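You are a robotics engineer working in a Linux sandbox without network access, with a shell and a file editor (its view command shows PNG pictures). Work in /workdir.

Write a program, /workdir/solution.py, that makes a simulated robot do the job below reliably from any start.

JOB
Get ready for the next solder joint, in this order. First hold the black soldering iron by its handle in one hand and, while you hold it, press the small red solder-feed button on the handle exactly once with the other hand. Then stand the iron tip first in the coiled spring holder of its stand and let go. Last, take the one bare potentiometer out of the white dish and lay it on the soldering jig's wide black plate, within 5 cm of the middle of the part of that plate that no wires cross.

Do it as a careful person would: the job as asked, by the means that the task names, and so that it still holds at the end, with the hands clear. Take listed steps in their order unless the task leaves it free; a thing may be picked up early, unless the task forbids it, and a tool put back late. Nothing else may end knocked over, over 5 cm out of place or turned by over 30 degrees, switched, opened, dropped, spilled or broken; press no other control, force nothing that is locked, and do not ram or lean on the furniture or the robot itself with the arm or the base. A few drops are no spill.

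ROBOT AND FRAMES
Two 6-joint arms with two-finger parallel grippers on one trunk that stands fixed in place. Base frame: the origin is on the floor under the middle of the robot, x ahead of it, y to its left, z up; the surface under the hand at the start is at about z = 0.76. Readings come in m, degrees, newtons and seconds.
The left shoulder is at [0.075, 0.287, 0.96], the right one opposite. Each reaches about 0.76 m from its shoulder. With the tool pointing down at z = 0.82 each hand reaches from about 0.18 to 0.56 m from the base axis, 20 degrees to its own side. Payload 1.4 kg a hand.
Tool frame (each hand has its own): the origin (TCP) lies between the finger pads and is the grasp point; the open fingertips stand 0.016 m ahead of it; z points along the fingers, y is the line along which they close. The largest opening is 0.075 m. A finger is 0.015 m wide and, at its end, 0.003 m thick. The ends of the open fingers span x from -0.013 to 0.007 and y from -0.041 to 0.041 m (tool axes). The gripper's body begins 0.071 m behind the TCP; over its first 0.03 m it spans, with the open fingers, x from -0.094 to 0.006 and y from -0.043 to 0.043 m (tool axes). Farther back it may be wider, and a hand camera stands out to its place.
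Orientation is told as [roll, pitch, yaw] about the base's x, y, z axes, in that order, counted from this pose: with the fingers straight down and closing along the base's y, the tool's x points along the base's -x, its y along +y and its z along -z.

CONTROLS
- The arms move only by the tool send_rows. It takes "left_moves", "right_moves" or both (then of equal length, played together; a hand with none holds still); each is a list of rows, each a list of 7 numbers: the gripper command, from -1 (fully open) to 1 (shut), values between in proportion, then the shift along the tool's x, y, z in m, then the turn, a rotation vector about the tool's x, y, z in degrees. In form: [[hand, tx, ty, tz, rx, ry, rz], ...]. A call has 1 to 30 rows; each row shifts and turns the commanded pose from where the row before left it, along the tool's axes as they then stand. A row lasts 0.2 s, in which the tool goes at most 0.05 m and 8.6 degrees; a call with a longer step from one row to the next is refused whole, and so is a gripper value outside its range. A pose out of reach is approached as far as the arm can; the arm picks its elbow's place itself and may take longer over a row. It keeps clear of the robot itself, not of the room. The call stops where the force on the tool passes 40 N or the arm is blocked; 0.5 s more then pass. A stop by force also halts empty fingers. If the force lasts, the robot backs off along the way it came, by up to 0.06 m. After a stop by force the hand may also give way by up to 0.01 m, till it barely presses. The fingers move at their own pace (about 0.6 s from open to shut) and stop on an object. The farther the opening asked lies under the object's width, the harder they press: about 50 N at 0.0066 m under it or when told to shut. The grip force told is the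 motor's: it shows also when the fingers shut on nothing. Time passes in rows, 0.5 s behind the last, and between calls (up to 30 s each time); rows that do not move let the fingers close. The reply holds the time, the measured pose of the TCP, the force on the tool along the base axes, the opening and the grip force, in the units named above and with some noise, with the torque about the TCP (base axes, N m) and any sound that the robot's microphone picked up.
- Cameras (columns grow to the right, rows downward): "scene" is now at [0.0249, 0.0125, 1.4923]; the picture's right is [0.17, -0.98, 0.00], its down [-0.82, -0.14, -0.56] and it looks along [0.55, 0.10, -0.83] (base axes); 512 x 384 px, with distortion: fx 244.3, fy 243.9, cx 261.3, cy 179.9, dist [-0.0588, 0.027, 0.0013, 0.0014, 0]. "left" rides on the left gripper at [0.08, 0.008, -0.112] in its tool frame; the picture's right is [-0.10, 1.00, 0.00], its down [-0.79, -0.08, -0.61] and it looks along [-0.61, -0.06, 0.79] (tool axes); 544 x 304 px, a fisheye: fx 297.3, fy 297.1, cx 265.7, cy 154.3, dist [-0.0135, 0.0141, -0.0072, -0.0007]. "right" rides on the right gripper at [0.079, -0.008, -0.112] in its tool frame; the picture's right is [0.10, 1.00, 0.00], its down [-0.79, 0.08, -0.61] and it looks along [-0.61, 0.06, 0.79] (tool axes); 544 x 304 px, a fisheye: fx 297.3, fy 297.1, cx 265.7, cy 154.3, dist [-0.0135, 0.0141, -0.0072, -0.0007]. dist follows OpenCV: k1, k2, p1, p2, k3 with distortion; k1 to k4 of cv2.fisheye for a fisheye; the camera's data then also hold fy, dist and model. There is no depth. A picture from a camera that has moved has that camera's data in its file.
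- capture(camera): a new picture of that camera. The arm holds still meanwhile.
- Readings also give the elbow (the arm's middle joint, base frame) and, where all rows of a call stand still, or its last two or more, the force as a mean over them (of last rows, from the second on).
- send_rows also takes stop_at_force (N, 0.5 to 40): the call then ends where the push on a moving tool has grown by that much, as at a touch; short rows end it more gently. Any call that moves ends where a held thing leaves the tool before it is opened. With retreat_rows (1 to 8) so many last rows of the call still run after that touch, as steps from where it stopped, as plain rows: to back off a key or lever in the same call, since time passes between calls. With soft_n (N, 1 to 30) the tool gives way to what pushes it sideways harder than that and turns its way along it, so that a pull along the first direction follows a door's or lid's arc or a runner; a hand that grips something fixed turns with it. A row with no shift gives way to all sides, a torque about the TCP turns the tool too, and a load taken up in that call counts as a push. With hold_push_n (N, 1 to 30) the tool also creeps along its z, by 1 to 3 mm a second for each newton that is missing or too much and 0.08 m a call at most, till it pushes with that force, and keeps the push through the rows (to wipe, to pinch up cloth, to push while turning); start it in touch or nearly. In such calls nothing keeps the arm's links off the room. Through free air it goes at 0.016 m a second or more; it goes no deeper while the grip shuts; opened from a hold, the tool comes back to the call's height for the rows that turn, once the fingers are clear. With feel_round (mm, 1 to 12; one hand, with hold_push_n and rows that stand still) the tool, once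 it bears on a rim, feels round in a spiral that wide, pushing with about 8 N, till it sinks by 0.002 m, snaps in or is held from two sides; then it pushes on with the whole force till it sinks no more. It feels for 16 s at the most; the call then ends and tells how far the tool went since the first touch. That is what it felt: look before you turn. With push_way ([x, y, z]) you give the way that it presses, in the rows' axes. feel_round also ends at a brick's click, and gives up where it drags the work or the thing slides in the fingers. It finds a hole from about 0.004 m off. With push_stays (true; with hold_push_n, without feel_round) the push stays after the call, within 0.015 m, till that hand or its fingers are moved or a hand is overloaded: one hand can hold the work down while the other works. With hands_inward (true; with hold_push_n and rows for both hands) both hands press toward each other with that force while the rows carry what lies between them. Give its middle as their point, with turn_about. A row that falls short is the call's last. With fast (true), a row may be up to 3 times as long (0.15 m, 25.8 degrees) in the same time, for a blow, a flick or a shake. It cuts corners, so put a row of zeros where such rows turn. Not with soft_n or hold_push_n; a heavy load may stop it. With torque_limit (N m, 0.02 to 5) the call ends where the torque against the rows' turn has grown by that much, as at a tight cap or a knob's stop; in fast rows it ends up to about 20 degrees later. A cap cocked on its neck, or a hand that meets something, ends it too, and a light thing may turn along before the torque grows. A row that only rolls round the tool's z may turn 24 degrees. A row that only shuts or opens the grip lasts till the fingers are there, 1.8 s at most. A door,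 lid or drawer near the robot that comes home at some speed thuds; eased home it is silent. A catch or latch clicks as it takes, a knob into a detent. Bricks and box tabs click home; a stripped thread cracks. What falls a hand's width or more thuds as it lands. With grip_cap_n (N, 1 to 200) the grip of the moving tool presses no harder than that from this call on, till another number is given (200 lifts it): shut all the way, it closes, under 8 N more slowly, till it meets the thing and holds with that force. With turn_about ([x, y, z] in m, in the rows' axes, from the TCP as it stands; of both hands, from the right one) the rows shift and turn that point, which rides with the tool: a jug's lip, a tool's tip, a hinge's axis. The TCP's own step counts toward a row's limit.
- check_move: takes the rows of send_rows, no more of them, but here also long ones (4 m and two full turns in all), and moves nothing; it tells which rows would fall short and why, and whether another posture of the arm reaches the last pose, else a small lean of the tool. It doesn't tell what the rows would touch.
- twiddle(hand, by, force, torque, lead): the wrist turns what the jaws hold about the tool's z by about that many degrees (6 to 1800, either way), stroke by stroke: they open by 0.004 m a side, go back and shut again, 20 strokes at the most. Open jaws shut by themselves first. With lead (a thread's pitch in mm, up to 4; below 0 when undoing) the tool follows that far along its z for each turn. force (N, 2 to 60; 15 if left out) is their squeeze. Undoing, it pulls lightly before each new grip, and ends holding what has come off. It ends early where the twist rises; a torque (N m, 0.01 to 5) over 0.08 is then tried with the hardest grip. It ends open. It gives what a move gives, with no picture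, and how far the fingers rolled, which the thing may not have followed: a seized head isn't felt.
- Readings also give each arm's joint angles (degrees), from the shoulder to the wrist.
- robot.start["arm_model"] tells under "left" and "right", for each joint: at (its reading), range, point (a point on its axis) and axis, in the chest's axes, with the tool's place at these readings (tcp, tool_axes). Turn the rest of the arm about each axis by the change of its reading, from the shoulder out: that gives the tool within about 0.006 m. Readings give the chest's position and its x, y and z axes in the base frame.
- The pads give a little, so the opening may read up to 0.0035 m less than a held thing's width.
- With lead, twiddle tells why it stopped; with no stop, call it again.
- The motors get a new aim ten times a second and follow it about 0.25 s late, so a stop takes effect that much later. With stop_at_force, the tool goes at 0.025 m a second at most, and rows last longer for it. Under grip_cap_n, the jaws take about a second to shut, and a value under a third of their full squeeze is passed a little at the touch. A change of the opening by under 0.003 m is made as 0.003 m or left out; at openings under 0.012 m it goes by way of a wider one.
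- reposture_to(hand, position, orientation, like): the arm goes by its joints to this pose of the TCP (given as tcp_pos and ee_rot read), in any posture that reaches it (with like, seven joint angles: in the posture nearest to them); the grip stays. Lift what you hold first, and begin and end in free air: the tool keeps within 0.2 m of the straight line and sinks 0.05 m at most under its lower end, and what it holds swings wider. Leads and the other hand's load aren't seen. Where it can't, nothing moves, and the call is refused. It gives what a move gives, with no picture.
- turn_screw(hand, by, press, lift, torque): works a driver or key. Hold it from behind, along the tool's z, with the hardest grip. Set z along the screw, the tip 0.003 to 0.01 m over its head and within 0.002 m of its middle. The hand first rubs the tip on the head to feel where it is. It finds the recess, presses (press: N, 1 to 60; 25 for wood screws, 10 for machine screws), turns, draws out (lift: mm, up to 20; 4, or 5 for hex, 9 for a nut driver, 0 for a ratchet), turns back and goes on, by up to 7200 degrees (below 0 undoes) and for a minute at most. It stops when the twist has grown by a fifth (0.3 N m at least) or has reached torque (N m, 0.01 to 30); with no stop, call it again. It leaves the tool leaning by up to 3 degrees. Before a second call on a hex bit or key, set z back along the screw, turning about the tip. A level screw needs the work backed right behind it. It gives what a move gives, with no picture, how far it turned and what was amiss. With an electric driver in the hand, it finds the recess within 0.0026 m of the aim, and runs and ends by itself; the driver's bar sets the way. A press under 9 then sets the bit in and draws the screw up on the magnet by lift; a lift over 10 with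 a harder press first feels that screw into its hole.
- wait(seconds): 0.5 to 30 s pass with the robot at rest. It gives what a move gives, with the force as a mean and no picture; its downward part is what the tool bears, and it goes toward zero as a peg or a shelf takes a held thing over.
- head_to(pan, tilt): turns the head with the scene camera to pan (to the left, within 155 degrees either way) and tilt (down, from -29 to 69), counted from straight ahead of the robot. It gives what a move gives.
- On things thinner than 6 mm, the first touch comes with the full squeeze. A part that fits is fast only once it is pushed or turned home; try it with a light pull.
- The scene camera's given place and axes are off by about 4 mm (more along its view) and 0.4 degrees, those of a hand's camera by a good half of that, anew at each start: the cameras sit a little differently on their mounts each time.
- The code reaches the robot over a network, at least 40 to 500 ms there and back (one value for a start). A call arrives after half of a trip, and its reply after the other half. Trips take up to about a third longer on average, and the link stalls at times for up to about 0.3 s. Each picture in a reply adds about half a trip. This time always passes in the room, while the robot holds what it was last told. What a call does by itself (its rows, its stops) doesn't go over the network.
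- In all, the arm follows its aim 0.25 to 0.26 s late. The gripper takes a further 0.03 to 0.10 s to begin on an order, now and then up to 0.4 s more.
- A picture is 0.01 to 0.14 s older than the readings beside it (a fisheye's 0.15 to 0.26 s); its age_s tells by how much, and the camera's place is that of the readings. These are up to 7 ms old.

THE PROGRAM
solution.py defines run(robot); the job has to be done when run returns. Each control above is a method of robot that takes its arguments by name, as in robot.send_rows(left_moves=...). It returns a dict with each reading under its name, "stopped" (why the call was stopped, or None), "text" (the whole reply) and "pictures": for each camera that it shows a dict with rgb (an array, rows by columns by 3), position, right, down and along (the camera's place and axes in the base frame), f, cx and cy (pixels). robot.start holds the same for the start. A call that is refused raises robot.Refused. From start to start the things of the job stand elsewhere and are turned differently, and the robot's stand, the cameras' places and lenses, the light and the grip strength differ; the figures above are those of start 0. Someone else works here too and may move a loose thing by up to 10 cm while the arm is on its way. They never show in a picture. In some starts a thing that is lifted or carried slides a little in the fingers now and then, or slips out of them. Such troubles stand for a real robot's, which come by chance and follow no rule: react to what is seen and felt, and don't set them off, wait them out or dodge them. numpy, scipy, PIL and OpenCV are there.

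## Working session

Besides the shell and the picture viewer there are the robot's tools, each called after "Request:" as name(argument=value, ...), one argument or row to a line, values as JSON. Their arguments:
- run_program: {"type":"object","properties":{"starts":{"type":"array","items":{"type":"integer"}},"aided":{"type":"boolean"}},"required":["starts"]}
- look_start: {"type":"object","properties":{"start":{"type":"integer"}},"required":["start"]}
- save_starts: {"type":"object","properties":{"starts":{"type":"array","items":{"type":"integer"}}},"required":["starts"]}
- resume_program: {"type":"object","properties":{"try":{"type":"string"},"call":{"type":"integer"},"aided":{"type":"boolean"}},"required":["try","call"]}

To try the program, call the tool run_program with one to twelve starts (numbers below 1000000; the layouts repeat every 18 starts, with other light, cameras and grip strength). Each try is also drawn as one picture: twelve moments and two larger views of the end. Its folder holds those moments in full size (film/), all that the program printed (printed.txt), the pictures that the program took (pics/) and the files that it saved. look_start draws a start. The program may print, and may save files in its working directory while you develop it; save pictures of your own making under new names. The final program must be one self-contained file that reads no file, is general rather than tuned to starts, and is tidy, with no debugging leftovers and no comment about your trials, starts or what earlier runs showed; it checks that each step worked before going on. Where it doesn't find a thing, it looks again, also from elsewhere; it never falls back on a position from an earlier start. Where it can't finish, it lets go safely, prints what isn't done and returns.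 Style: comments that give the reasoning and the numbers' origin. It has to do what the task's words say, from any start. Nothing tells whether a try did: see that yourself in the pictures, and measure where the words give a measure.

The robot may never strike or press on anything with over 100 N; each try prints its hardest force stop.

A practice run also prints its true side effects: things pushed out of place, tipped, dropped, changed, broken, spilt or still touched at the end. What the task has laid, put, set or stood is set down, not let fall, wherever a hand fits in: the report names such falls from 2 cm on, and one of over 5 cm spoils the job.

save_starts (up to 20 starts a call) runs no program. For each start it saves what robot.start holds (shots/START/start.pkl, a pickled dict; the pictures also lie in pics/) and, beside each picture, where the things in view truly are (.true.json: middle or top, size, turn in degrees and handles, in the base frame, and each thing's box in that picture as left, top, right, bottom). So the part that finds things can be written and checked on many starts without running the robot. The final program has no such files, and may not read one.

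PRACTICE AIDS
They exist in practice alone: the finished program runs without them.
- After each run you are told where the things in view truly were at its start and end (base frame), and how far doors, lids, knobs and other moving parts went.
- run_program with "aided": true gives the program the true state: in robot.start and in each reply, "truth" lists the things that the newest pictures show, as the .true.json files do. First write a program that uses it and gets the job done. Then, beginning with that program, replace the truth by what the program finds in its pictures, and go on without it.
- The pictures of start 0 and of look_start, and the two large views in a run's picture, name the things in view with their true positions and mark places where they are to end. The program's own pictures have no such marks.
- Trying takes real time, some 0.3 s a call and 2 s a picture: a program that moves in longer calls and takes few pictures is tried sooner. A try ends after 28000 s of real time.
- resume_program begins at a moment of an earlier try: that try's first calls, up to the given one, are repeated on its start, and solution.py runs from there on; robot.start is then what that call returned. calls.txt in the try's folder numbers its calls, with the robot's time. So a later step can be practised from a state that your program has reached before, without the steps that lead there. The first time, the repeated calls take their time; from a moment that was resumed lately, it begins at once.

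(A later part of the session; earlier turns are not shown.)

```bash
cd /workdir; cp tmp/old/final_043.py solution.py; for d in runs/044_*; do echo == $d; grep -E ' S [0-9]+ F' $d/dev.txt | cut -c1-230; done; head -c 600 runs/044_start222/dev.txt
```

```text
== runs/044_start219
[c75 p16 t109.8] S 0 F 0 0 0 0 dip 17 clicks 1 max 2 drop 33 -0.0 -0.0 -0.0 -0.0 0.0 0.0 0.0 0.2 0.7 1.1 0.8* 0.8 1.8 2.0 2.0 2.0 | right [-0.5  0.2  0.2]
[c98 p16 t147.0] S 1 F 0 0 0 -1 dip 17 clicks 1 max 2 drop 42 -0.0 -0.0 -0.0 -0.0 0.2 0.2 0.3 0.5 1.1 1.2 1.5* 1.0 1.8 2.0 2.0 2.0 | right [-0.4  0.3  0. ]
[c123 p16 t188.3] S 2 F 1 0 0 -1 dip 22 clicks 1 max 2 drop 40 -0.0 -0.0 -0.0 -0.0 0.0 0.1 0.1 0.7 0.6 0.7 1.1 1.1 1.7* 2.0 2.0 2.0 2.0 2.0 | right [-0.9  0.8 -0.2]
[c148 p16 t229.9] S 3 F 1 -1 1 0 dip 22 clicks 1 max 2 drop 38 -0.0 -0.0 -0.0 -0.0 0.0 0.0 0.1 0.2 0.5 0.8 1.0 1.0 1.3* 1.4 1.6 1.9 2.0 2.0 | right [-1.   0.3 -0.4]
[c174 p16 t272.4] S 4 F 1 -1 1 1 dip 22 clicks 1 max 2 drop 42 -0.0 -0.0 -0.0 -0.0 -0.0 0.0 0.0 0.4 0.7 0.8 0.8 0.7 0.8 1.4* 1.8 1.9 2.0 2.0 2.0 | right [-1.5  0.7 -0.7]
[c192 p16 t302.4] S 5 F -1 0 0 1 dip 12 clicks 1 max 1.5 drop 28 -0.0 -0.0 0.2 0.1 0.3 0.4 1.5* 1.5 1.4 1.5 1.5 1.5 | right [ 0.9 -0.2  0.5]
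[c213 p16 t337.3] S 6 F 0 1 1 1 dip 17 clicks 1 max 1.9 drop 36 -0.0 -0.0 -0.0 0.0 0.0 0.1 0.1 1.0 1.1* 1.2 1.3 1.3 1.9 1.9 | right [-0.3  0.1 -0.3]
[c236 p16 t375.4] S 7 F 0 0 -1 1 dip 17 clicks 1 max 2 drop 37 -0.0 -0.0 -0.0 -0.0 0.0 0.0 0.2 0.7 0.9 1.0 1.0 1.6* 2.0 1.9 2.0 2.0 2.0 | right [-0.7  0.1 -0.4]
[c260 p16 t414.5] S 8 F 1 1 0 0 dip 22 clicks 1 max 1.7 drop 37 -0.0 -0.0 -0.0 0.1 0.1 0.1 0.3 1.1 1.0 1.1 1.1 1.6* 1.7 1.7 1.7 1.7 1.7 | right [-0.5  0.7 -0.1]
[c289 p16 t461.3] S 9 F -1 1 -1 0 dip 12 clicks 0 max 1 drop 49 -0.0 -0.0 0.2 0.2 0.3 1.0 0.9 0.9 0.9 0.9 0.9 0.9 0.8 0.8 0.8 0.7 0.7 0.7 0.6 0.6 0.6 0.5 0.5 | right [-1.  -0.8 -1.5]
[c314 p16 t502.3] S 10 F 0 -1 1 -1 dip 17 clicks 1 max 2 drop 40 -0.0 -0.0 -0.0 -0.0 0.2 0.2 0.2 0.3 1.0 1.1 1.1 1.1 1.8* 2.0 2.0 2.0 2.0 2.0 | right [-1.  0.  0.]
[c344 p16 t550.8] S 11 F -1 1 -1 -1 dip 12 clicks 0 max -0 drop 43 -0.0 -0.0 -0.0 -0.0 -0.0 -0.0 -0.0 -0.0 -0.0 -0.0 -0.0 -0.0 -0.0 -0.0 -0.0 -0.0 -0.0 -0.0 -0.0 -0.0 -0.0 -0.0 -0.0 | right [-0.1 -0.5 -0.9]
[c366 p16 t587.0] S 12 F -1 -1 -1 0 dip 12 clicks 1 max 2 drop 32 -0.0 -0.0 -0.0 -0.0 -0.0 -0.0 0.0 0.2 0.9 1.3* 1.5 1.4 2.0 2.0 2.0 | right [ 0.  -0.5  0.4]
== runs/044_start222
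[c87 p20 t118.9] S 0 F 0 0 0 0 dip 13 clicks 1 max 2 drop 38 -0.0 -0.0 -0.0 -0.0 -0.0 -0.0 -0.0 -0.0 0.5 0.4 0.4 0.7 0.9 1.4* 1.4 1.6 1.9 1.8 2.0 | right [-0.1 -0.3 -0.4]
[c110 p20 t154.9] S 1 F 0 0 -1 -1 dip 13 clicks 1 max 2 drop 33 -0.0 -0.0 -0.0 -0.0 0.4 0.0 0.2 0.5 0.4 0.5 1.1* 1.8 2.0 1.8 1.9 2.0 | right [-0.2  0.  -0.3]
[c134 p20 t192.5] S 2 F 1 0 -1 -1 dip 18 clicks 1 max 2 drop 41 -0.0 -0.0 -0.0 0.2 0.1 0.1 0.3 0.4 0.8 0.8 1.2 1.5* 1.4 1.8 2.0 2.0 2.0 | right [-0.6  0.3 -0.2]
[c153 p20 t221.9] S 3 F -1 -1 1 0 dip 8 clicks 1 max 2 drop 33 -0.0 -0.0 -0.0 0.2 0.2 0.3 0.6 1.5* 1.8 2.0 1.9 2.0 2.0 | right [ 0.3 -0.4 -0.3]
[c178 p20 t261.4] S 4 F 1 1 0 0 dip 18 clicks 1 max 2 drop 40 -0.0 -0.0 -0.0 -0.0 0.0 -0.0 0.8 0.6 0.7 1.0 1.1 0.9 0.8 1.4* 1.1 1.3 2.0 2.0 2.0 | right [-0.9  1.4  0. ]
[c200 p20 t295.6] S 5 F 0 0 1 -1 dip 13 clicks 1 max 2 drop 38 -0.0 -0.0 -0.0 -0.0 0.4 0.4 0.4 0.7 0.7 0.9 1.4* 2.0 1.9 2.0 1.9 2.0 | right [-0.3  0.  -0.4]
[c220 p20 t326.8] S 6 F -1 1 1 1 dip 8 clicks 1 max 1.3 drop 31 -0.0 -0.0 -0.0 -0.0 0.6 0.5 0.6 0.7 1.3* 1.3 1.3 1.3 1.2 1.2 | right [ 0.2  0.  -0.2]
[c242 p20 t361.2] S 7 F 0 -1 0 1 dip 13 clicks 1 max 2 drop 38 -0.0 -0.0 -0.0 -0.0 -0.0 0.2 0.6 0.6 0.6 1.4* 1.6 1.8 1.7 1.6 2.0 | right [-0.6  0.2 -0.2]
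[c263 p20 t394.8] S 8 F 1 -1 0 1 dip 18 clicks 1 max 1.8 drop 30 -0.0 -0.0 -0.0 -0.0 -0.0 0.1 0.1 0.1 1.2* 1.1 1.2 1.4 1.8 1.8 | right [-0.6  0.4 -0.2]
[c284 p20 t427.9] S 9 F 0 1 -1 0 dip 13 clicks 1 max 1.2 drop 34 -0.0 -0.0 -0.0 -0.0 0.5 0.5 0.7 0.9 1.0 1.2* 1.2 1.2 1.2 1.2 1.2 | right [ 0.  -0.1 -0.5]
[c305 p20 t460.4] S 10 F -1 0 1 0 dip 8 clicks 1 max 2 drop 37 -0.0 -0.0 -0.0 -0.0 0.4 0.7 0.7 0.8 0.8 1.9* 1.9 1.9 2.0 2.0 2.0 | right [ 0.  -0.1  0.1]
[c329 p20 t497.7] S 11 F 1 -1 -1 -1 dip 18 clicks 1 max 2 drop 40 -0.0 -0.0 -0.0 -0.0 0.3 0.3 0.3 0.4 1.1 1.0 1.0 1.3* 1.7 1.7 2.0 2.0 2.0 | right [-0.7  0.6  0. ]
[c359 p20 t543.5] S 12 F -1 1 0 1 dip 8 clicks 0 max 1.1 drop 42 -0.0 -0.0 -0.0 -0.0 -0.0 -0.0 0.2 0.2 0.5 0.6 0.5 1.1 1.1 1.1 1.1 1.0 1.0 1.0 1.0 0.9 0.9 0.8 0.8 | right [-0.5 -0.4 -0.6]
== runs/044_start237
[c84 p20 t112.9] S 0 F 0 0 0 0 dip 17 clicks 1 max 2 drop 33 -0.0 -0.0 -0.0 -0.0 0.1 0.2 0.2 0.8 0.7 1.0 1.0 1.2* 2.0 1.9 2.0 2.0 2.0 | right [-0.1  0.   0. ]
[c105 p20 t147.2] S 1 F 1 -1 -1 0 dip 22 clicks 1 max 2 drop 29 -0.0 -0.0 0.2 0.2 0.2 0.2 1.0 1.0 1.4* 1.3 1.5 2.0 1.9 1.9 | right [-1.4  0.4 -0.4]
[c127 p20 t181.9] S 2 F 0 -1 0 0 dip 17 clicks 1 max 2 drop 35 -0.0 -0.0 0.0 0.1 0.6 0.9 0.9 1.1 1.1 0.8 2.0* 2.0 2.0 2.0 2.0 2.0 | right [-0.5  0.  -0.1]
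[c157 p20 t228.4] S 3 F 0 1 1 -1 dip 17 clicks 0 max -0 drop 41 -0.0 -0.0 -0.0 -0.0 -0.0 -0.0 -0.0 -0.0 -0.0 -0.0 -0.0 -0.0 -0.0 -0.0 -0.0 -0.0 -0.0 -0.0 -0.0 -0.0 -0.0 -0.0 -0.0 | right [-0.7  0.1 -0.7]
[c179 p20 t263.5] S 4 F 0 0 1 -1 dip 17 clicks 1 max 1.3 drop 31 -0.0 -0.0 0.1 0.2 0.2 0.8 1.0 1.0 1.1 1.3* 1.3 1.2 1.2 1.2 1.1 | right [-0.3  0.  -0.3]
[c196 p20 t290.4] S 5 F -1 1 -1 1 dip 12 clicks 1 max 1.3 drop 27 -0.0 0.1 0.1 0.1 1.3* 1.2 1.2 1.2 1.2 1.2 | right [ 0.3 -0.3 -0.1]
[c216 p20 t322.0] S 6 F 1 -1 -1 -1 dip 22 clicks 2 max 1.9 drop 33 -0.0 -0.0 -0.0 0.2 -0.0 -0.0 0.4 1.5** 1.3 1.2 1.2 1.6 1.9 | right [-1.1  0.4 -0.4]
[c246 p20 t368.2] S 7 F -1 1 1 1 dip 12 clicks 0 max -0 drop 43 -0.0 -0.0 -0.0 -0.0 -0.0 -0.0 -0.0 -0.0 -0.0 -0.0 -0.0 -0.0 -0.0 -0.0 -0.0 -0.0 -0.0 -0.0 -0.0 -0.0 -0.0 -0.0 -0.0 | right [-0.2 -1.1 -1. ]
[c264 p20 t397.3] S 8 F -1 0 0 -1 dip 12 clicks 1 max 1.7 drop 28 0.3 0.4 0.5 0.5 0.5 1.4* 1.7 1.7 1.6 1.6 1.6 | right [ 0.7 -1.  -0.1]
[c287 p20 t433.0] S 9 F 1 -1 0 0 dip 22 clicks 3 max 2 drop 38 -0.0 -0.0 0.2 -0.0 0.1 0.1 0.3 0.3 0.8 0.9 1.5*** 1.4 2.0 2.0 1.9 2.0 | right [-1.4  0.4 -0.6]
[c310 p20 t469.4] S 10 F 0 0 0 0 dip 17 clicks 1 max 1.4 drop 37 -0.0 0.2 -0.0 0.0 0.0 0.1 0.6 0.7 1.0 1.0 1.1 1.4* 1.4 1.4 1.4 1.4 1.3 | right [-0.2 -0.2 -0.4]
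[c340 p20 t515.4] S 11 F -1 1 1 1 dip 12 clicks 0 max 0.5 drop 41 -0.0 -0.0 -0.0 0.4 0.3 0.4 0.5 0.5 0.5 0.5 0.4 0.4 0.3 0.3 0.3 0.2 0.2 0.2 0.1 0.1 0.0 -0.0 -0.0 | right [-0.3 -0.4 -0.3]
[c363 p20 t551.9] S 12 F 1 0 -1 1 dip 22 clicks 1 max 2 drop 37 -0.0 0.0 -0.0 0.0 0.0 0.1 0.2 1.1 1.2 1.2 1.7* 1.8 1.8 2.0 2.0 2.0 | right [-1.2  0.8 -0.4]
== runs/044_start240
[c82 p20 t100.7] S 0 F 0 0 0 0 dip 13 clicks 1 max 1.7 drop 32 -0.0 -0.0 -0.0 -0.0 -0.0 0.0 0.0 0.1 0.8 1.5* 1.4 1.5 1.7 1.7 1.7 | right [ 0.3 -0.1 -0.2]
[c112 p20 t143.4] S 1 F 1 1 1 -1 dip 18 clicks 0 max 0.3 drop 47 -0.0 -0.0 -0.0 -0.0 -0.0 -0.0 0.1 0.3 0.3 0.3 0.2 0.2 0.2 0.2 0.2 0.1 0.1 0.1 0.0 0.0 0.0 0.0 -0.0 | right [-3.   2.3 -0.6]
[c133 p20 t173.3] S 2 F -1 0 0 0 dip 8 clicks 1 max 2 drop 31 -0.0 -0.0 -0.0 -0.0 0.2 0.3 0.4 0.6 1.8* 2.0 1.9 1.9 1.9 1.8 | right [-0.3 -0.3 -0.5]
[c152 p20 t201.1] S 3 F 0 0 -1 -1 dip 13 clicks 1 max 2 drop 33 -0.0 -0.0 0.4 0.4 0.4 0.5 1.5* 1.3 1.7 1.8 2.0 1.9 | right [0.1 0.1 0.1]
[c172 p20 t229.8] S 4 F -1 -1 -1 0 dip 8 clicks 1 max 2 drop 29 -0.0 -0.0 -0.0 0.5 0.4 0.4 0.7 1.6* 1.6 2.0 2.0 2.0 2.0 | right [ 0.  -0.1  0. ]
[c201 p20 t271.3] S 5 F -1 1 0 1 dip 8 clicks 0 max 0.6 drop 45 -0.0 -0.0 0.0 0.2 0.4 0.4 0.6 0.6 0.6 0.5 0.5 0.4 0.4 0.4 0.3 0.3 0.2 0.2 0.2 0.1 0.0 -0.0 -0.0 | right [-0.9 -0.7 -1.3]
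[c220 p20 t299.6] S 6 F 0 -1 -1 1 dip 13 clicks 1 max 2 drop 28 -0.0 -0.0 0.8 0.6 0.4 0.4 1.2* 1.5 1.5 1.5 1.8 2.0 | right [-0.6  0.   0. ]
[c237 p20 t325.0] S 7 F -1 -1 1 -1 dip 8 clicks 3 max 2 drop 30 -0.0 -0.0 0.4 0.4 0.5 1.8*** 1.7 1.9 2.0 2.0 2.0 | right [-0.1 -0.4 -0.4]
[c260 p20 t358.4] S 8 F 1 1 0 1 dip 18 clicks 1 max 2 drop 36 -0.0 -0.0 0.5 0.0 -0.0 0.6 0.2 0.4 0.7 0.3 0.6 1.3* 1.2 1.6 2.0 1.8 2.0 | right [-0.9  1.3  0.2]
[c290 p20 t400.8] S 9 F 1 1 -1 -1 dip 18 clicks 0 max 0.8 drop 44 -0.0 -0.0 -0.0 0.1 0.2 0.3 0.8 0.8 0.8 0.8 0.8 0.8 0.8 0.8 0.7 0.7 0.7 0.7 0.6 0.6 0.6 0.6 0.5 | right [-2.2  1.7 -1.1]
[c310 p20 t430.1] S 10 F 0 -1 1 1 dip 13 clicks 1 max 2 drop 33 -0.0 -0.0 -0.0 -0.0 0.0 0.1 0.3 1.0 1.3* 1.3 1.4 2.0 2.0 2.0 | right [-0.1 -0.3  0.1]
[c332 p20 t462.7] S 11 F 1 0 0 0 dip 18 clicks 1 max 2 drop 37 -0.0 -0.0 0.0 -0.0 0.3 0.5 0.5 0.9 1.2 1.2* 1.4 1.7 2.0 1.9 2.0 | right [-0.6  0.6  0.2]
[c351 p20 t490.5] S 12 F 0 0 1 0 dip 13 clicks 1 max 1.5 drop 31 -0.0 0.3 0.5 0.6 0.7 0.6 0.7 1.5* 1.4 1.5 1.5 1.5 1.5 | right [ 0.  -0.1 -0.1]
== runs/044_start258
[c88 p21 t95.8] S 0 F 0 0 0 0 dip 13 clicks 1 max 1.7 drop 37 -0.0 -0.0 -0.0 -0.0 0.4 0.1 0.2 0.2 0.3 0.5 0.5 1.1 1.7* 1.7 1.7 1.7 1.7 1.6 | right [ 0.6 -0.3  0.3]
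[c109 p21 t124.2] S 1 F 1 -1 -1 1 dip 18 clicks 2 max 2 drop 37 -0.0 -0.0 0.5 0.5 0.5 0.5 0.5 0.6 1.6** 1.5 1.6 1.8 1.9 2.0 | right [-1.   0.6 -0.1]
[c139 p21 t163.7] S 2 F -1 1 1 -1 dip 8 clicks 0 max -0 drop 33 -0.0 -0.0 -0.0 -0.0 -0.0 -0.0 -0.0 -0.0 -0.0 -0.0 -0.0 -0.0 -0.0 -0.0 -0.0 -0.0 -0.0 -0.0 -0.0 -0.0 -0.0 -0.0 -0.0 | right [-0.6  1.  -0.2]
[c169 p21 t202.8] S 3 F -1 1 0 -1 dip 8 clicks 0 max 0.2 drop 44 -0.0 -0.0 0.2 -0.0 0.1 0.1 0.1 0.0 -0.0 -0.0 -0.0 -0.0 -0.0 -0.0 -0.0 -0.0 -0.0 -0.0 -0.0 -0.0 -0.0 -0.0 -0.0 | right [-0.2 -1.  -0.8]
[c188 p21 t228.4] S 4 F 0 0 0 0 dip 13 clicks 1 max 2 drop 29 -0.0 -0.0 0.2 0.5 0.5 0.7 1.3* 1.8 2.0 2.0 2.0 2.0 | right [-0.5  0.  -0.3]
[c217 p21 t266.2] S 5 F 0 1 1 0 dip 13 clicks 0 max -0 drop 47 -0.0 -0.0 -0.0 -0.0 -0.0 -0.0 -0.0 -0.0 -0.0 -0.0 -0.0 -0.0 -0.0 -0.0 -0.0 -0.0 -0.0 -0.0 -0.0 -0.0 -0.0 -0.0 -0.0 | right [-2.4 -0.1 -1.1]
[c237 p21 t292.5] S 6 F 0 -1 0 -1 dip 13 clicks 1 max 2 drop 32 -0.0 -0.0 0.1 0.4 0.5 0.6 0.7 1.4* 1.9 2.0 1.9 1.9 2.0 | right [-0.5  0.  -0.1]
[c259 p21 t321.4] S 7 F 1 -1 1 0 dip 18 clicks 1 max 2 drop 37 -0.0 0.6 0.4 0.0 0.1 0.5 0.6 0.6 1.1 1.5* 1.9 1.8 2.0 1.9 2.0 | right [-1.5  0.9 -0.3]
[c288 p21 t359.3] S 8 F 1 1 -1 -1 dip 18 clicks 0 max -0 drop 44 -0.0 -0.0 -0.0 0.0 -0.0 -0.0 -0.0 -0.0 -0.0 -0.0 -0.0 -0.0 -0.0 -0.0 -0.0 -0.0 -0.0 -0.0 -0.0 -0.0 -0.0 -0.0 -0.0 | right [-1.4  0.7 -1.4]
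[c309 p21 t386.4] S 9 F -1 -1 -1 1 dip 8 clicks 1 max 2 drop 34 -0.0 -0.0 -0.0 -0.0 0.3 0.3 0.6 0.6 1.9* 2.0 2.0 2.0 2.0 2.0 | right [ 0.7 -1.5  0.1]
[c328 p21 t411.9] S 10 F -1 0 -1 1 dip 8 clicks 1 max 2 drop 33 -0.0 -0.0 0.2 0.3 0.6 0.6 0.9 1.7* 2.0 1.9 2.0 2.0 2.0 | right [ 0.1 -0.1 -0.1]
[c349 p21 t440.2] S 11 F 1 0 1 1 dip 18 clicks 1 max 1.9 drop 33 -0.0 -0.0 -0.0 0.1 0.7 0.6 0.7 0.9 0.8 1.1* 1.6 1.6 1.9 1.7 1.8 | right [-0.8  0.6 -0.1]
[c366 p21 t463.7] S 12 F 0 0 0 0 dip 13 clicks 1 max 1.7 drop 29 -0.0 0.1 0.2 0.3 0.6 1.2* 1.2 1.4 1.4 1.6 1.7 | right [-0.4  0.  -0.2]
== runs/044_start276
[c88 p20 t111.0] S 0 F 0 0 0 0 dip 12 clicks 1 max 2 drop 34 -0.0 -0.0 -0.0 -0.0 -0.0 -0.0 -0.0 -0.0 0.6 0.4 0.5 0.5 0.5 1.2* 1.9 2.0 2.0 2.0 2.0 | right [ 0.  -0.1  0. ]
[c114 p20 t149.1] S 1 F 0 1 -1 -1 dip 12 clicks 1 max 2 drop 43 -0.0 -0.0 -0.0 -0.0 -0.0 -0.0 -0.0 -0.0 0.2 0.4 0.6 0.5 0.8 1.7* 1.4 1.9 2.0 2.0 2.0 | right [-0.4  0.  -0.3]
[c137 p20 t183.8] S 2 F 1 1 0 1 dip 17 clicks 1 max 2 drop 35 -0.0 -0.0 -0.0 -0.0 -0.0 0.0 0.2 0.3 0.7 1.0 1.7* 1.6 1.8 1.9 1.9 2.0 | right [-0.2  0.1  0. ]
[c159 p20 t216.3] S 3 F -1 0 0 -1 dip 7 clicks 1 max 2 drop 37 -0.0 -0.0 -0.0 -0.0 -0.0 0.0 0.2 0.2 0.5 0.6 1.7* 2.0 2.0 2.0 2.0 2.0 | right [-0.9 -0.1 -0.3]
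[c184 p20 t253.4] S 4 F 1 1 1 0 dip 17 clicks 1 max 2 drop 40 -0.0 -0.0 -0.0 -0.0 -0.0 0.3 -0.0 0.1 0.2 0.4 0.8 0.8 1.7* 1.9 1.8 2.0 2.0 2.0 | right [0.  0.8 0. ]
[c206 p20 t286.2] S 5 F 0 0 0 1 dip 12 clicks 1 max 1.9 drop 35 -0.0 -0.0 -0.0 -0.0 -0.0 0.0 -0.0 0.1 0.4 1.7* 1.4 1.5 1.5 1.6 1.9 | right [-0.3 -0.2  0.3]
[c229 p20 t319.9] S 6 F -1 1 1 1 dip 7 clicks 1 max 1.6 drop 33 -0.0 -0.0 -0.0 -0.0 -0.0 -0.0 0.3 0.1 0.1 0.1 1.6* 1.6 1.5 1.6 1.6 1.5 | right [0. 0. 0.]
[c253 p20 t355.8] S 7 F 0 -1 0 0 dip 12 clicks 1 max 2 drop 37 -0.0 -0.0 -0.0 -0.0 -0.0 -0.0 -0.0 -0.0 0.5 0.5 0.5 1.2* 1.6 1.6 1.7 2.0 2.0 | right [-0.6  0.1 -0.4]
[c281 p20 t397.8] S 8 F 1 -1 1 1 dip 17 clicks 1 max 2 drop 41 -0.0 -0.0 -0.0 -0.0 -0.0 -0.0 -0.0 -0.0 -0.0 0.0 0.1 0.1 0.1 1.0 1.2 1.2* 1.3 1.3 2.0 2.0 2.0 | right [-1.   0.2 -0.1]
[c307 p20 t436.4] S 9 F 1 -1 -1 0 dip 17 clicks 6 max 2 drop 41 -0.0 -0.0 -0.0 -0.0 -0.0 0.0 -0.0 0.0 0.0 0.4 0.3 0.9 0.7 1.9**** 1.3 1.3 1.9** 2.0 2.0 | right [-1.8  0.  -0.7]
[c332 p20 t473.3] S 10 F 0 -1 -1 -1 dip 12 clicks 1 max 2 drop 37 -0.0 -0.0 -0.0 -0.0 -0.0 -0.0 -0.0 0.1 0.2 0.5 0.5 0.6 1.6* 1.8 1.7 1.8 2.0 2.0 | right [-0.1  0.1  0.3]
[c356 p20 t508.7] S 11 F -1 0 1 -1 dip 7 clicks 1 max 1.4 drop 34 -0.0 -0.0 -0.0 -0.0 -0.0 -0.0 -0.0 0.4 0.4 0.6 0.8 1.2* 1.4 1.3 1.3 1.3 1.2 | right [0.8 0.  0. ]
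[c380 p20 t544.0] S 12 F -1 0 -1 0 dip 7 clicks 1 max 2 drop 35 -0.0 -0.0 -0.0 -0.0 -0.0 -0.0 0.1 0.2 1.0 1.0 1.0 1.7* 2.0 1.9 1.9 2.0 2.0 | right [-0.5 -0.1 -0.3]
== runs/044_start294
[c85 p20 t91.4] S 0 F 0 0 0 0 dip 12 clicks 1 max 2 drop 33 -0.0 -0.0 -0.0 -0.0 -0.0 -0.0 0.1 0.3 0.4 0.4 0.6 1.5* 1.2 1.8 2.0 2.0 2.0 | right [0.3 0.1 0.2]
[c106 p20 t118.9] S 1 F -1 0 -1 -1 dip 7 clicks 1 max 2 drop 34 -0.0 -0.0 -0.0 -0.0 -0.0 0.1 0.2 0.6 0.7 1.7* 1.8 2.0 1.9 1.9 1.9 | right [-0.4 -0.3 -0.4]
[c132 p20 t153.0] S 2 F 1 1 0 1 dip 17 clicks 3 max 2 drop 41 -0.0 -0.0 -0.0 -0.0 0.2 0.0 -0.0 0.4 0.9 0.8 0.8 0.9 0.6 1.0 1.8*** 1.9 1.6 1.5 1.5 2.0 | right [ 0.   0.3 -0.5]
[c152 p20 t179.0] S 3 F 0 1 -1 0 dip 12 clicks 1 max 1.9 drop 33 -0.0 -0.0 -0.0 0.1 0.3 0.6 0.9 0.8 1.7* 1.6 1.6 1.9 1.9 1.9 | right [-0.3  0.  -0.5]
[c177 p20 t211.1] S 4 F -1 -1 0 0 dip 7 clicks 1 max 2 drop 39 -0.0 -0.0 -0.0 -0.0 -0.0 -0.0 0.5 0.1 0.3 0.4 0.6 0.8 1.6* 1.8 2.0 2.0 1.9 2.0 | right [-0.1  0.  -0.3]
[c200 p20 t240.8] S 5 F -1 0 0 0 dip 7 clicks 1 max 2 drop 33 -0.0 -0.0 -0.0 -0.0 -0.0 -0.0 0.8 0.8 1.0 1.1 1.8* 1.9 2.0 2.0 1.9 1.9 | right [-0.2  0.   0. ]
[c221 p20 t268.4] S 6 F 0 -1 -1 0 dip 12 clicks 2 max 2 drop 33 -0.0 -0.0 -0.0 -0.0 -0.0 0.2 0.2 0.4 1.8** 1.7 1.8 1.9 1.8 2.0 | right [-0.3  0.  -0.1]
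[c244 p20 t298.0] S 7 F 0 0 -1 -1 dip 12 clicks 1 max 1.9 drop 31 -0.0 -0.0 -0.0 0.0 -0.0 0.0 0.5 0.5 0.8 0.7 1.3* 1.1 1.9 1.9 1.7 1.9 | right [-0.4  0.1 -0.4]
[c267 p20 t327.5] S 8 F 0 0 1 -1 dip 12 clicks 1 max 2 drop 39 -0.0 -0.0 -0.0 -0.0 -0.0 -0.0 0.2 0.4 0.4 0.5 1.3* 1.5 1.8 1.9 2.0 2.0 | right [-0.5  0.9 -0.3]
[c297 p20 t365.2] S 9 F -1 1 0 -1 dip 7 clicks 0 max -0 drop 42 -0.0 -0.0 -0.0 -0.0 -0.0 -0.0 -0.0 -0.0 -0.0 -0.0 -0.0 -0.0 -0.0 -0.0 -0.0 -0.0 -0.0 -0.0 -0.0 -0.0 -0.0 -0.0 -0.0 | right [ 0.1 -0.5 -0.2]
[c321 p20 t396.9] S 10 F 1 -1 1 1 dip 17 clicks 1 max 2 drop 35 -0.0 -0.0 -0.0 -0.0 -0.0 -0.0 0.0 -0.0 0.0 0.1 0.9 1.4* 1.4 1.4 1.5 2.0 2.0 | right [-1.4  0.3 -0.5]
[c349 p20 t432.6] S 11 F 1 -1 1 1 dip 17 clicks 1 max 2 drop 46 -0.0 -0.0 -0.0 -0.0 -0.0 -0.0 0.4 0.1 0.1 0.1 0.7 0.8 1.0 1.1 1.1 1.2* 2.0 1.7 2.0 2.0 2.0 | right [-1.3  0.2 -0.6]
[c374 p20 t464.6] S 12 F 1 1 1 1 dip 17 clicks 1 max 1.6 drop 35 -0.0 -0.0 -0.0 -0.0 -0.0 -0.0 0.4 0.1 0.1 0.3 0.6 1.1 1.6* 1.6 1.6 1.6 1.6 1.6 | right [-0.1  0.3  0.3]
== runs/044_start312
[c85 p20 t99.0] S 0 F 0 0 0 0 dip 13 clicks 1 max 2 drop 36 -0.0 -0.0 -0.0 -0.0 -0.0 0.1 0.1 0.3 0.4 1.0 0.8 1.6* 1.7 1.9 2.0 2.0 1.9 | right [-0.4  0.2 -0.4]
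[c103 p20 t123.9] S 1 F -1 0 1 1 dip 8 clicks 1 max 1.8 drop 29 -0.0 -0.0 -0.0 0.2 0.2 0.4 1.5* 1.6 1.8 1.7 1.7 1.7 | right [-0.1 -0.5 -0.3]
[c123 p20 t152.9] S 2 F -1 1 -1 1 dip 8 clicks 1 max 1.3 drop 31 -0.0 -0.0 0.3 0.5 0.4 0.5 0.6 1.3* 1.3 1.3 1.3 1.3 1.2 | right [ 0.  -0.5 -0.4]
[c144 p20 t182.7] S 3 F 1 0 -1 1 dip 18 clicks 3 max 2 drop 35 -0.0 -0.0 -0.0 0.0 -0.0 0.9 0.6 0.9 0.6 1.5*** 1.1 1.1 1.3 1.7 2.0 | right [-1.   0.5 -0.1]
[c163 p20 t209.3] S 4 F 0 0 -1 -1 dip 13 clicks 1 max 1.8 drop 32 -0.0 -0.0 -0.0 0.5 0.7 0.4 0.4 1.1* 1.0 1.8 1.8 1.8 1.8 | right [-0.9 -0.1 -0.4]
[c183 p20 t237.8] S 5 F 1 -1 0 -1 dip 18 clicks 1 max 1.7 drop 33 -0.0 -0.0 -0.0 -0.0 0.1 0.2 0.4 1.5* 1.3 1.2 1.4 1.4 1.7 | right [-0.7  0.4  0. ]
[c207 p20 t270.6] S 6 F 0 -1 0 0 dip 13 clicks 1 max 2 drop 34 -0.0 -0.0 -0.0 -0.0 -0.0 -0.0 -0.0 0.5 0.5 0.5 0.4 1.3* 1.4 1.6 1.5 1.5 2.0 | right [-0.5 -0.3 -0.4]
[c237 p20 t312.0] S 7 F 0 1 0 0 dip 13 clicks 0 max -0 drop 42 -0.0 -0.0 -0.0 -0.0 -0.0 -0.0 -0.0 -0.0 -0.0 -0.0 -0.0 -0.0 -0.0 -0.0 -0.0 -0.0 -0.0 -0.0 -0.0 -0.0 -0.0 -0.0 -0.0 | right [-0.5  0.8  0.1]
[c258 p20 t341.2] S 8 F 1 1 -1 0 dip 18 clicks 2 max 2 drop 37 -0.0 0.0 -0.0 1.1 0.3 0.3 0.3 0.4 1.6** 1.6 1.7 1.9 2.0 2.0 | right [-0.2  0.1 -0.2]
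[c288 p20 t381.6] S 9 F -1 0 1 -1 dip 8 clicks 0 max 0.7 drop 46 -0.0 -0.0 -0.0 -0.0 -0.0 -0.0 -0.0 0.4 0.7 0.7 0.7 0.6 0.6 0.5 0.5 0.3 0.3 0.2 0.2 0.2 0.1 0.0 -0.0 | right [-1.5 -0.2 -0.2]
[c309 p20 t411.3] S 10 F -1 -1 1 1 dip 8 clicks 1 max 2 drop 32 -0.0 -0.0 -0.0 -0.0 0.1 0.6 0.5 0.7 1.9* 1.6 1.8 1.8 2.0 2.0 | right [ 0.2 -0.2  0. ]
[c330 p20 t441.1] S 11 F 0 -1 1 0 dip 13 clicks 1 max 1.9 drop 32 -0.0 -0.0 -0.0 -0.0 0.3 0.3 0.3 0.4 1.2* 1.4 1.6 1.7 1.8 1.9 | right [-0.4  0.1  0.1]
[c360 p20 t482.5] S 12 F 1 1 0 -1 dip 18 clicks 0 max 0.3 drop 44 -0.0 -0.0 -0.0 -0.0 -0.0 0.0 -0.0 0.3 0.2 0.2 0.2 0.2 0.2 0.1 0.1 0.1 0.1 0.0 -0.0 -0.0 -0.0 -0.0 -0.0 | right [-0.5  3.2  0. ]
== runs/044_start330
[c85 p20 t96.6] S 0 F 0 0 0 0 dip 13 clicks 1 max 2 drop 38 -0.0 -0.0 -0.0 -0.0 0.5 0.0 0.3 0.4 0.4 0.5 1.1 1.1 1.5* 1.9 1.8 2.0 2.0 2.0 | right [ 0.1 -0.3 -0.3]
[c107 p20 t125.8] S 1 F -1 0 1 -1 dip 8 clicks 1 max 2 drop 32 -0.0 -0.0 -0.0 -0.0 -0.0 0.1 0.1 0.3 0.4 1.7* 1.7 2.0 1.9 2.0 2.0 | right [-0.5  0.   0. ]
[c131 p20 t158.5] S 2 F 1 0 -1 -1 dip 18 clicks 1 max 2 drop 41 -0.0 -0.0 -0.0 -0.0 0.0 0.2 0.2 0.2 1.0 1.0 1.0 1.5* 1.4 1.7 1.7 2.0 2.0 | right [-0.7  0.  -0.5]
[c155 p20 t190.7] S 3 F 1 1 0 0 dip 18 clicks 1 max 2 drop 34 -0.0 -0.0 -0.0 -0.0 -0.0 0.1 0.1 0.2 0.2 0.2 0.6 0.9 1.3* 1.3 1.6 1.7 1.8 2.0 | right [-0.1  0.3  0.2]
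[c176 p20 t219.5] S 4 F 1 1 1 0 dip 18 clicks 2 max 2 drop 36 -0.0 -0.0 -0.0 -0.0 0.3 0.3 0.2 0.3 1.1** 1.1 1.2 1.5 1.7 2.0 | right [ 0.  -0.1 -0.3]
[c195 p20 t245.4] S 5 F 0 1 -1 -1 dip 13 clicks 1 max 2 drop 31 -0.0 -0.0 -0.0 0.0 -0.0 0.1 0.3 1.2* 1.1 1.7 1.9 1.7 2.0 | right [-0.5 -0.1 -0.1]
[c216 p20 t275.1] S 6 F -1 -1 0 1 dip 8 clicks 1 max 2 drop 34 -0.0 -0.0 -0.0 -0.0 -0.0 -0.0 0.1 0.1 0.3 1.3* 1.6 1.5 1.7 1.9 2.0 | right [-0.2 -0.2 -0.2]
[c241 p20 t308.8] S 7 F -1 0 1 0 dip 8 clicks 1 max 2 drop 35 -0.0 -0.0 -0.0 -0.0 -0.0 -0.0 -0.0 0.3 0.6 0.7 0.7 0.7 1.7* 1.9 1.8 2.0 2.0 2.0 | right [ 0.1 -0.4 -0.5]
[c263 p20 t338.7] S 8 F 0 -1 -1 1 dip 13 clicks 1 max 2 drop 35 -0.0 -0.0 -0.0 -0.0 -0.0 0.0 0.2 0.4 0.5 1.2* 1.4 1.4 1.4 1.7 2.0 | right [-0.3 -0.2 -0.2]
[c284 p20 t367.1] S 9 F -1 1 0 1 dip 8 clicks 1 max 2 drop 32 -0.0 -0.0 -0.0 -0.0 0.1 0.5 0.6 1.1 1.9* 1.8 1.8 2.0 2.0 2.0 | right [ 0.1  0.  -0.1]
[c307 p20 t398.8] S 10 F 0 -1 1 0 dip 13 clicks 1 max 2 drop 33 -0.0 -0.0 -0.0 -0.0 -0.0 -0.0 -0.0 0.3 0.3 0.3 1.3* 1.5 1.3 1.5 1.5 2.0 | right [-1.1  0.  -0.5]
[c328 p20 t427.8] S 11 F 0 0 0 1 dip 13 clicks 1 max 1.9 drop 37 -0.0 -0.0 -0.0 -0.0 0.4 0.3 0.5 0.5 1.2* 1.4 1.6 1.8 1.8 1.9 | right [ 0.1  0.  -0.1]
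[c353 p20 t462.2] S 12 F 1 -1 -1 -1 dip 18 clicks 1 max 2 drop 37 -0.0 -0.0 -0.0 -0.0 -0.0 0.0 0.1 0.1 0.2 0.6 0.9 1.0 1.4* 1.7 2.0 2.0 2.0 2.0 | right [-1.1  0.4 -0.5]
== runs/044_start348
[c83 p20 t87.9] S 0 F 0 0 0 0 dip 12 clicks 1 max 2 drop 35 -0.0 -0.0 -0.0 -0.0 -0.0 0.0 0.2 0.5 0.6 0.7 1.3* 1.8 1.7 1.9 2.0 2.0 | right [ 0.2 -0.1  0.1]
[c107 p20 t119.0] S 1 F 1 -1 1 0 dip 17 clicks 1 max 1.6 drop 37 -0.0 -0.0 -0.0 -0.0 -0.0 0.1 0.0 0.1 0.2 0.8 0.7 1.4* 1.3 1.4 1.6 1.6 1.6 | right [-0.7  0.1  0.3]
[c136 p20 t155.5] S 2 F -1 1 1 1 dip 7 clicks 0 max 0.5 drop 46 -0.0 -0.0 -0.0 -0.0 -0.0 0.5 0.5 0.5 0.5 0.5 0.4 0.4 0.4 0.3 0.3 0.2 0.2 0.1 0.1 0.1 0.0 0.0 -0.0 | right [-0.3 -0.5 -0.8]
[c159 p20 t186.0] S 3 F 0 -1 -1 0 dip 12 clicks 1 max 2 drop 33 -0.0 -0.0 -0.0 -0.0 -0.0 -0.0 0.1 0.5 0.5 0.6 1.3* 1.8 1.7 1.7 2.0 2.0 | right [-0.6  0.2 -0.1]
[c180 p20 t213.2] S 4 F 0 1 -1 0 dip 12 clicks 1 max 1.7 drop 32 -0.0 -0.0 -0.0 -0.0 -0.0 -0.0 0.0 0.3 0.4 1.5* 1.3 1.5 1.7 1.7 1.7 | right [ 0.1 -0.2  0. ]
[c202 p20 t242.1] S 5 F 1 0 -1 -1 dip 17 clicks 1 max 1.9 drop 33 -0.0 -0.0 -0.0 -0.0 0.6 0.0 0.6 0.6 0.6 1.4* 1.4 1.4 1.8 1.8 1.9 | right [-0.4  0.2 -0.3]
[c232 p20 t279.6] S 6 F -1 1 0 -1 dip 7 clicks 0 max -0 drop 44 -0.0 -0.0 -0.0 -0.0 -0.0 -0.0 -0.0 -0.0 -0.0 -0.0 -0.0 -0.0 -0.0 -0.0 -0.0 -0.0 -0.0 -0.0 -0.0 -0.0 -0.0 -0.0 -0.0 | right [ 0.1 -0.1 -0.7]
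[c254 p20 t308.4] S 7 F 0 1 0 1 dip 12 clicks 1 max 2 drop 39 -0.0 -0.0 -0.0 -0.0 -0.0 0.2 0.2 0.3 0.6 1.7* 1.1 1.6 1.6 1.7 2.0 | right [ 0.  -0.1 -0.1]
[c278 p20 t339.5] S 8 F 1 0 -1 -1 dip 17 clicks 1 max 2 drop 37 -0.0 -0.0 -0.0 -0.0 -0.0 0.2 0.5 0.6 0.6 0.7 0.9 1.4* 1.4 1.8 2.0 2.0 2.0 | right [-0.9  0.3 -0.2]
[c303 p20 t371.1] S 9 F -1 0 1 -1 dip 7 clicks 1 max 1.2 drop 37 -0.0 -0.0 -0.0 -0.0 -0.0 -0.0 -0.0 -0.0 0.0 0.2 0.4 0.5 1.2* 1.2 1.2 1.2 1.1 1.1 | right [-0.5  0.  -0.1]
[c325 p20 t399.7] S 10 F 0 -1 1 1 dip 12 clicks 1 max 1.9 drop 34 -0.0 -0.0 -0.0 -0.0 -0.0 0.0 0.1 0.6 0.6 1.3* 1.4 1.6 1.7 1.7 1.9 | right [-0.4 -0.2 -0.4]
[c347 p20 t428.0] S 11 F -1 0 0 0 dip 7 clicks 1 max 1.9 drop 31 -0.0 -0.0 -0.0 -0.0 -0.0 0.2 0.1 0.4 0.5 1.9* 1.6 1.9 1.8 1.8 1.7 | right [-0.1 -0.1 -0.1]
[c377 p20 t466.1] S 12 F 1 -1 0 1 dip 17 clicks 0 max 0.6 drop 49 -0.0 -0.0 -0.0 -0.0 -0.0 -0.0 -0.0 -0.0 0.1 0.2 0.6 -0.0 -0.0 -0.0 -0.0 -0.0 -0.0 -0.0 -0.0 -0.0 -0.0 -0.0 -0.0 | right [-0.5  0.  -0.4]
== runs/044_start366
[c75 p16 t87.1] S 0 F 0 0 0 0 dip 12 clicks 1 max 2 drop 37 -0.0 -0.0 -0.0 -0.0 -0.0 -0.0 -0.0 0.2 0.2 0.3 0.3 0.7 1.3* 1.5 1.5 1.8 1.8 2.0 | right [0.3 0.  0.1]
[c97 p16 t116.7] S 1 F 0 0 0 -1 dip 12 clicks 1 max 2 drop 31 -0.0 -0.0 -0.0 -0.0 0.7 0.6 0.7 0.8 0.7 1.6* 1.7 1.9 1.9 2.0 2.0 | right [-0.5  0.  -0.1]
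[c118 p16 t145.7] S 2 F 1 0 1 0 dip 17 clicks 1 max 2 drop 34 -0.0 -0.0 -0.0 -0.0 0.2 0.0 0.1 1.0 1.5* 1.4 1.4 1.6 1.9 2.0 | right [-0.2  0.2 -0.3]
[c140 p16 t175.6] S 3 F 1 -1 1 0 dip 17 clicks 1 max 2 drop 36 -0.0 -0.0 -0.0 -0.0 -0.0 0.4 0.4 0.4 0.5 1.3* 1.3 1.5 1.8 2.0 2.0 | right [-0.4  0.3 -0.1]
[c170 p16 t214.9] S 4 F -1 1 1 -1 dip 7 clicks 0 max -0 drop 40 -0.0 -0.0 -0.0 -0.0 -0.0 -0.0 -0.0 -0.0 -0.0 -0.0 -0.0 -0.0 -0.0 -0.0 -0.0 -0.0 -0.0 -0.0 -0.0 -0.0 -0.0 -0.0 -0.0 | right [-0.4  0.5  0. ]
[c191 p16 t243.3] S 5 F 1 1 -1 -1 dip 17 clicks 2 max 2 drop 35 -0.0 -0.0 -0.0 0.1 0.3 0.5 0.6 0.6 1.5** 2.0 2.0 1.9 2.0 2.0 | right [0.1 0.1 0.1]
[c220 p16 t281.5] S 6 F 1 -1 -1 1 dip 17 clicks 0 max 0.4 drop 47 -0.0 -0.0 -0.0 -0.0 -0.0 0.1 0.3 0.4 0.4 -0.0 -0.0 -0.0 -0.0 -0.0 -0.0 -0.0 -0.0 -0.0 -0.0 -0.0 -0.0 -0.0 -0.0 | right [-0.8  0.3 -1. ]
[c241 p16 t309.6] S 7 F 0 0 -1 -1 dip 12 clicks 1 max 2 drop 34 -0.0 -0.0 -0.0 0.4 0.4 0.4 0.6 0.6 0.9 1.5* 1.8 1.7 1.9 2.0 2.0 | right [-0.2 -0.1 -0.1]
[c265 p16 t342.2] S 8 F -1 -1 -1 1 dip 7 clicks 1 max 2 drop 36 -0.0 -0.0 -0.0 -0.0 -0.0 -0.0 -0.0 -0.0 0.1 0.3 0.4 1.4* 1.7 1.8 2.0 1.9 2.0 | right [-0.4  0.3 -0.4]
[c287 p16 t371.5] S 9 F -1 1 0 1 dip 7 clicks 1 max 2 drop 31 -0.0 -0.0 -0.0 -0.0 -0.0 0.6 0.3 0.3 0.4 1.9* 1.7 1.9 2.0 2.0 1.9 | right [-0.1  0.2 -0.3]
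[c308 p16 t400.4] S 10 F -1 1 0 1 dip 7 clicks 1 max 2 drop 32 -0.0 -0.0 -0.0 -0.0 0.3 0.4 0.4 0.6 1.6* 2.0 2.0 2.0 2.0 2.0 | right [-0.3 -0.5 -0.6]
[c330 p16 t430.4] S 11 F 0 0 0 0 dip 12 clicks 1 max 2 drop 33 -0.0 -0.0 -0.0 -0.0 0.2 0.0 0.3 0.5 0.5 1.3* 1.6 1.6 1.7 2.0 2.0 | right [-0.3  0.  -0.1]
[c354 p16 t462.6] S 12 F 0 -1 1 0 dip 12 clicks 1 max 2 drop 36 -0.0 -0.0 -0.0 -0.0 -0.0 0.1 0.2 0.2 0.4 1.1 0.9 1.3* 1.5 1.7 1.7 2.0 2.0 | right [-0.2 -0.2 -0.2]
== runs/044_start384
[c91 p22 t100.3] S 0 F 0 0 0 0 dip 12 clicks 1 max 2 drop 34 -0.0 -0.0 -0.0 -0.0 -0.0 -0.0 -0.0 -0.0 0.2 0.5 0.4 0.6 0.7 1.7* 1.9 1.9 1.8 2.0 2.0 | right [-0.3 -0.1 -0.1]
[c116 p22 t134.5] S 1 F 0 -1 0 -1 dip 12 clicks 1 max 2 drop 37 -0.0 -0.0 -0.0 -0.0 -0.0 -0.0 -0.0 -0.0 0.2 0.2 0.2 0.2 1.5* 1.5 1.7 1.8 1.9 2.0 | right [-0.6 -0.1 -0.4]
[c144 p22 t171.7] S 2 F 1 1 1 1 dip 17 clicks 4 max 2 drop 44 -0.0 -0.0 -0.0 -0.0 -0.0 -0.0 -0.0 -0.0 -0.0 -0.0 0.4 0.5 1.0 0.7 0.9 0.6 1.9**** 1.0 1.3 1.8 1.6 2.0 | right [-1.   0.1 -0.1]
[c168 p22 t203.9] S 3 F -1 -1 0 0 dip 7 clicks 1 max 2 drop 39 -0.0 -0.0 -0.0 -0.0 -0.0 -0.0 -0.0 0.5 0.3 0.4 0.7 0.9 1.9* 1.6 1.5 1.6 1.8 2.0 | right [ 0.  -0.3  0.1]
[c192 p22 t235.6] S 4 F -1 0 -1 -1 dip 7 clicks 1 max 2 drop 40 -0.0 -0.0 -0.0 -0.0 -0.0 -0.0 -0.0 0.5 0.4 0.5 0.7 1.2* 1.7 1.8 2.0 2.0 1.9 | right [-0.7 -0.1 -0.2]
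[c215 p22 t266.1] S 5 F -1 0 1 1 dip 7 clicks 1 max 1.9 drop 33 -0.0 -0.0 -0.0 -0.0 -0.0 -0.0 0.0 0.2 0.3 0.4 1.5* 1.9 1.9 1.8 1.7 1.9 | right [ 0.4 -0.2  0.1]
[c240 p22 t300.1] S 6 F 1 0 0 1 dip 17 clicks 5 max 1.4 drop 40 -0.0 -0.0 -0.0 -0.0 -0.0 -0.0 -0.0 -0.0 0.0 0.4 0.2 0.6 0.1 1.4** 1.1 1.2*** -0.0 -0.0 -0.0 | right [-0.7 -0.4 -0.6]
[c265 p22 t333.4] S 7 F 1 1 -1 1 dip 17 clicks 2 max 2 drop 36 -0.0 -0.0 -0.0 -0.0 -0.0 -0.0 0.1 0.1 0.2 0.2 0.5 0.6 1.6** 1.7 1.6 1.7 1.8 2.0 | right [-0.1  0.2 -0.4]
[c294 p22 t372.1] S 8 F 0 1 1 -1 dip 12 clicks 0 max 0.6 drop 47 -0.0 -0.0 -0.0 -0.0 -0.0 0.1 0.5 0.5 0.6 0.6 0.6 0.5 0.5 0.5 0.4 0.4 0.4 0.4 0.3 0.3 0.3 0.3 0.3 | right [-1.5  0.  -1.3]
[c320 p22 t407.1] S 9 F 0 1 -1 0 dip 12 clicks 1 max 2 drop 36 -0.0 -0.0 -0.0 -0.0 -0.0 -0.0 -0.0 -0.0 0.5 0.5 0.6 0.6 0.9 1.1* 0.8 1.2 1.6 1.8 2.0 | right [0.  0.  0.2]
[c347 p22 t443.2] S 10 F -1 -1 -1 0 dip 7 clicks 1 max 2 drop 41 -0.0 -0.0 -0.0 -0.0 -0.0 -0.0 -0.0 -0.0 -0.0 -0.0 0.6 0.8 0.8 1.1 1.5* 1.9 1.9 2.0 1.8 2.0 | right [-0.1 -0.2 -0.5]
[c376 p22 t482.5] S 11 F 1 -1 1 -1 dip 17 clicks 6 max 2 drop 45 -0.0 -0.0 -0.0 -0.0 -0.0 -0.0 -0.0 -0.0 -0.0 -0.0 0.8 0.0 0.9 0.7 0.6 0.6 0.9 1.2* 1.7** 1.2 1.9*** 1.8 2.0 | right [-2.   0.9 -0.1]
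[c403 p22 t518.3] S 12 F 0 0 0 0 dip 12 clicks 1 max 2 drop 38 -0.0 -0.0 -0.0 -0.0 -0.0 -0.0 -0.0 -0.0 -0.0 0.6 0.6 0.6 0.8 0.9 1.6* 1.8 1.7 1.9 2.0 2.0 | right [-0.1  0.   0.1]
[c4 p1 t6.0] head iron [ 0.2973 -0.3169  0.784 ] 71.58
[c8 p3 t12.4] look iron [ 0.3008 -0.3178  0.784 ] 70.6
[c12 p5 t16.9] hover iron [ 0.3013 -0.3217  0.784 ] 71.86
[c25 p5 t32.9] creep [19.8 16.9 14.6 12.2  9.3  7.3  5.3  2.9  1.   0.9  0.7]
[c28 p7 t34.8] before grip 0.04668 -0.001775
[c29 p7 t38.8] gap 0.0252 0.0001 [-1.1, -0.9, 6.1]
[c30 p7 t40.4] gap 0.0245
[c41 p9 t53.7] in hand [0.0477 0.0032 0.0013] button [ 0.3618 -0.2036  0.919 ]
[c46 p11 t64.6] left sees [ 0.3547 -0.2153  0.9378] [ 0.4396 -0.8286 -0.3466]
[c54 p15 t72.7] hover [ 2.387  -2.1908 31.846 ] share 1
[c62 p19 t80.0] hov
```

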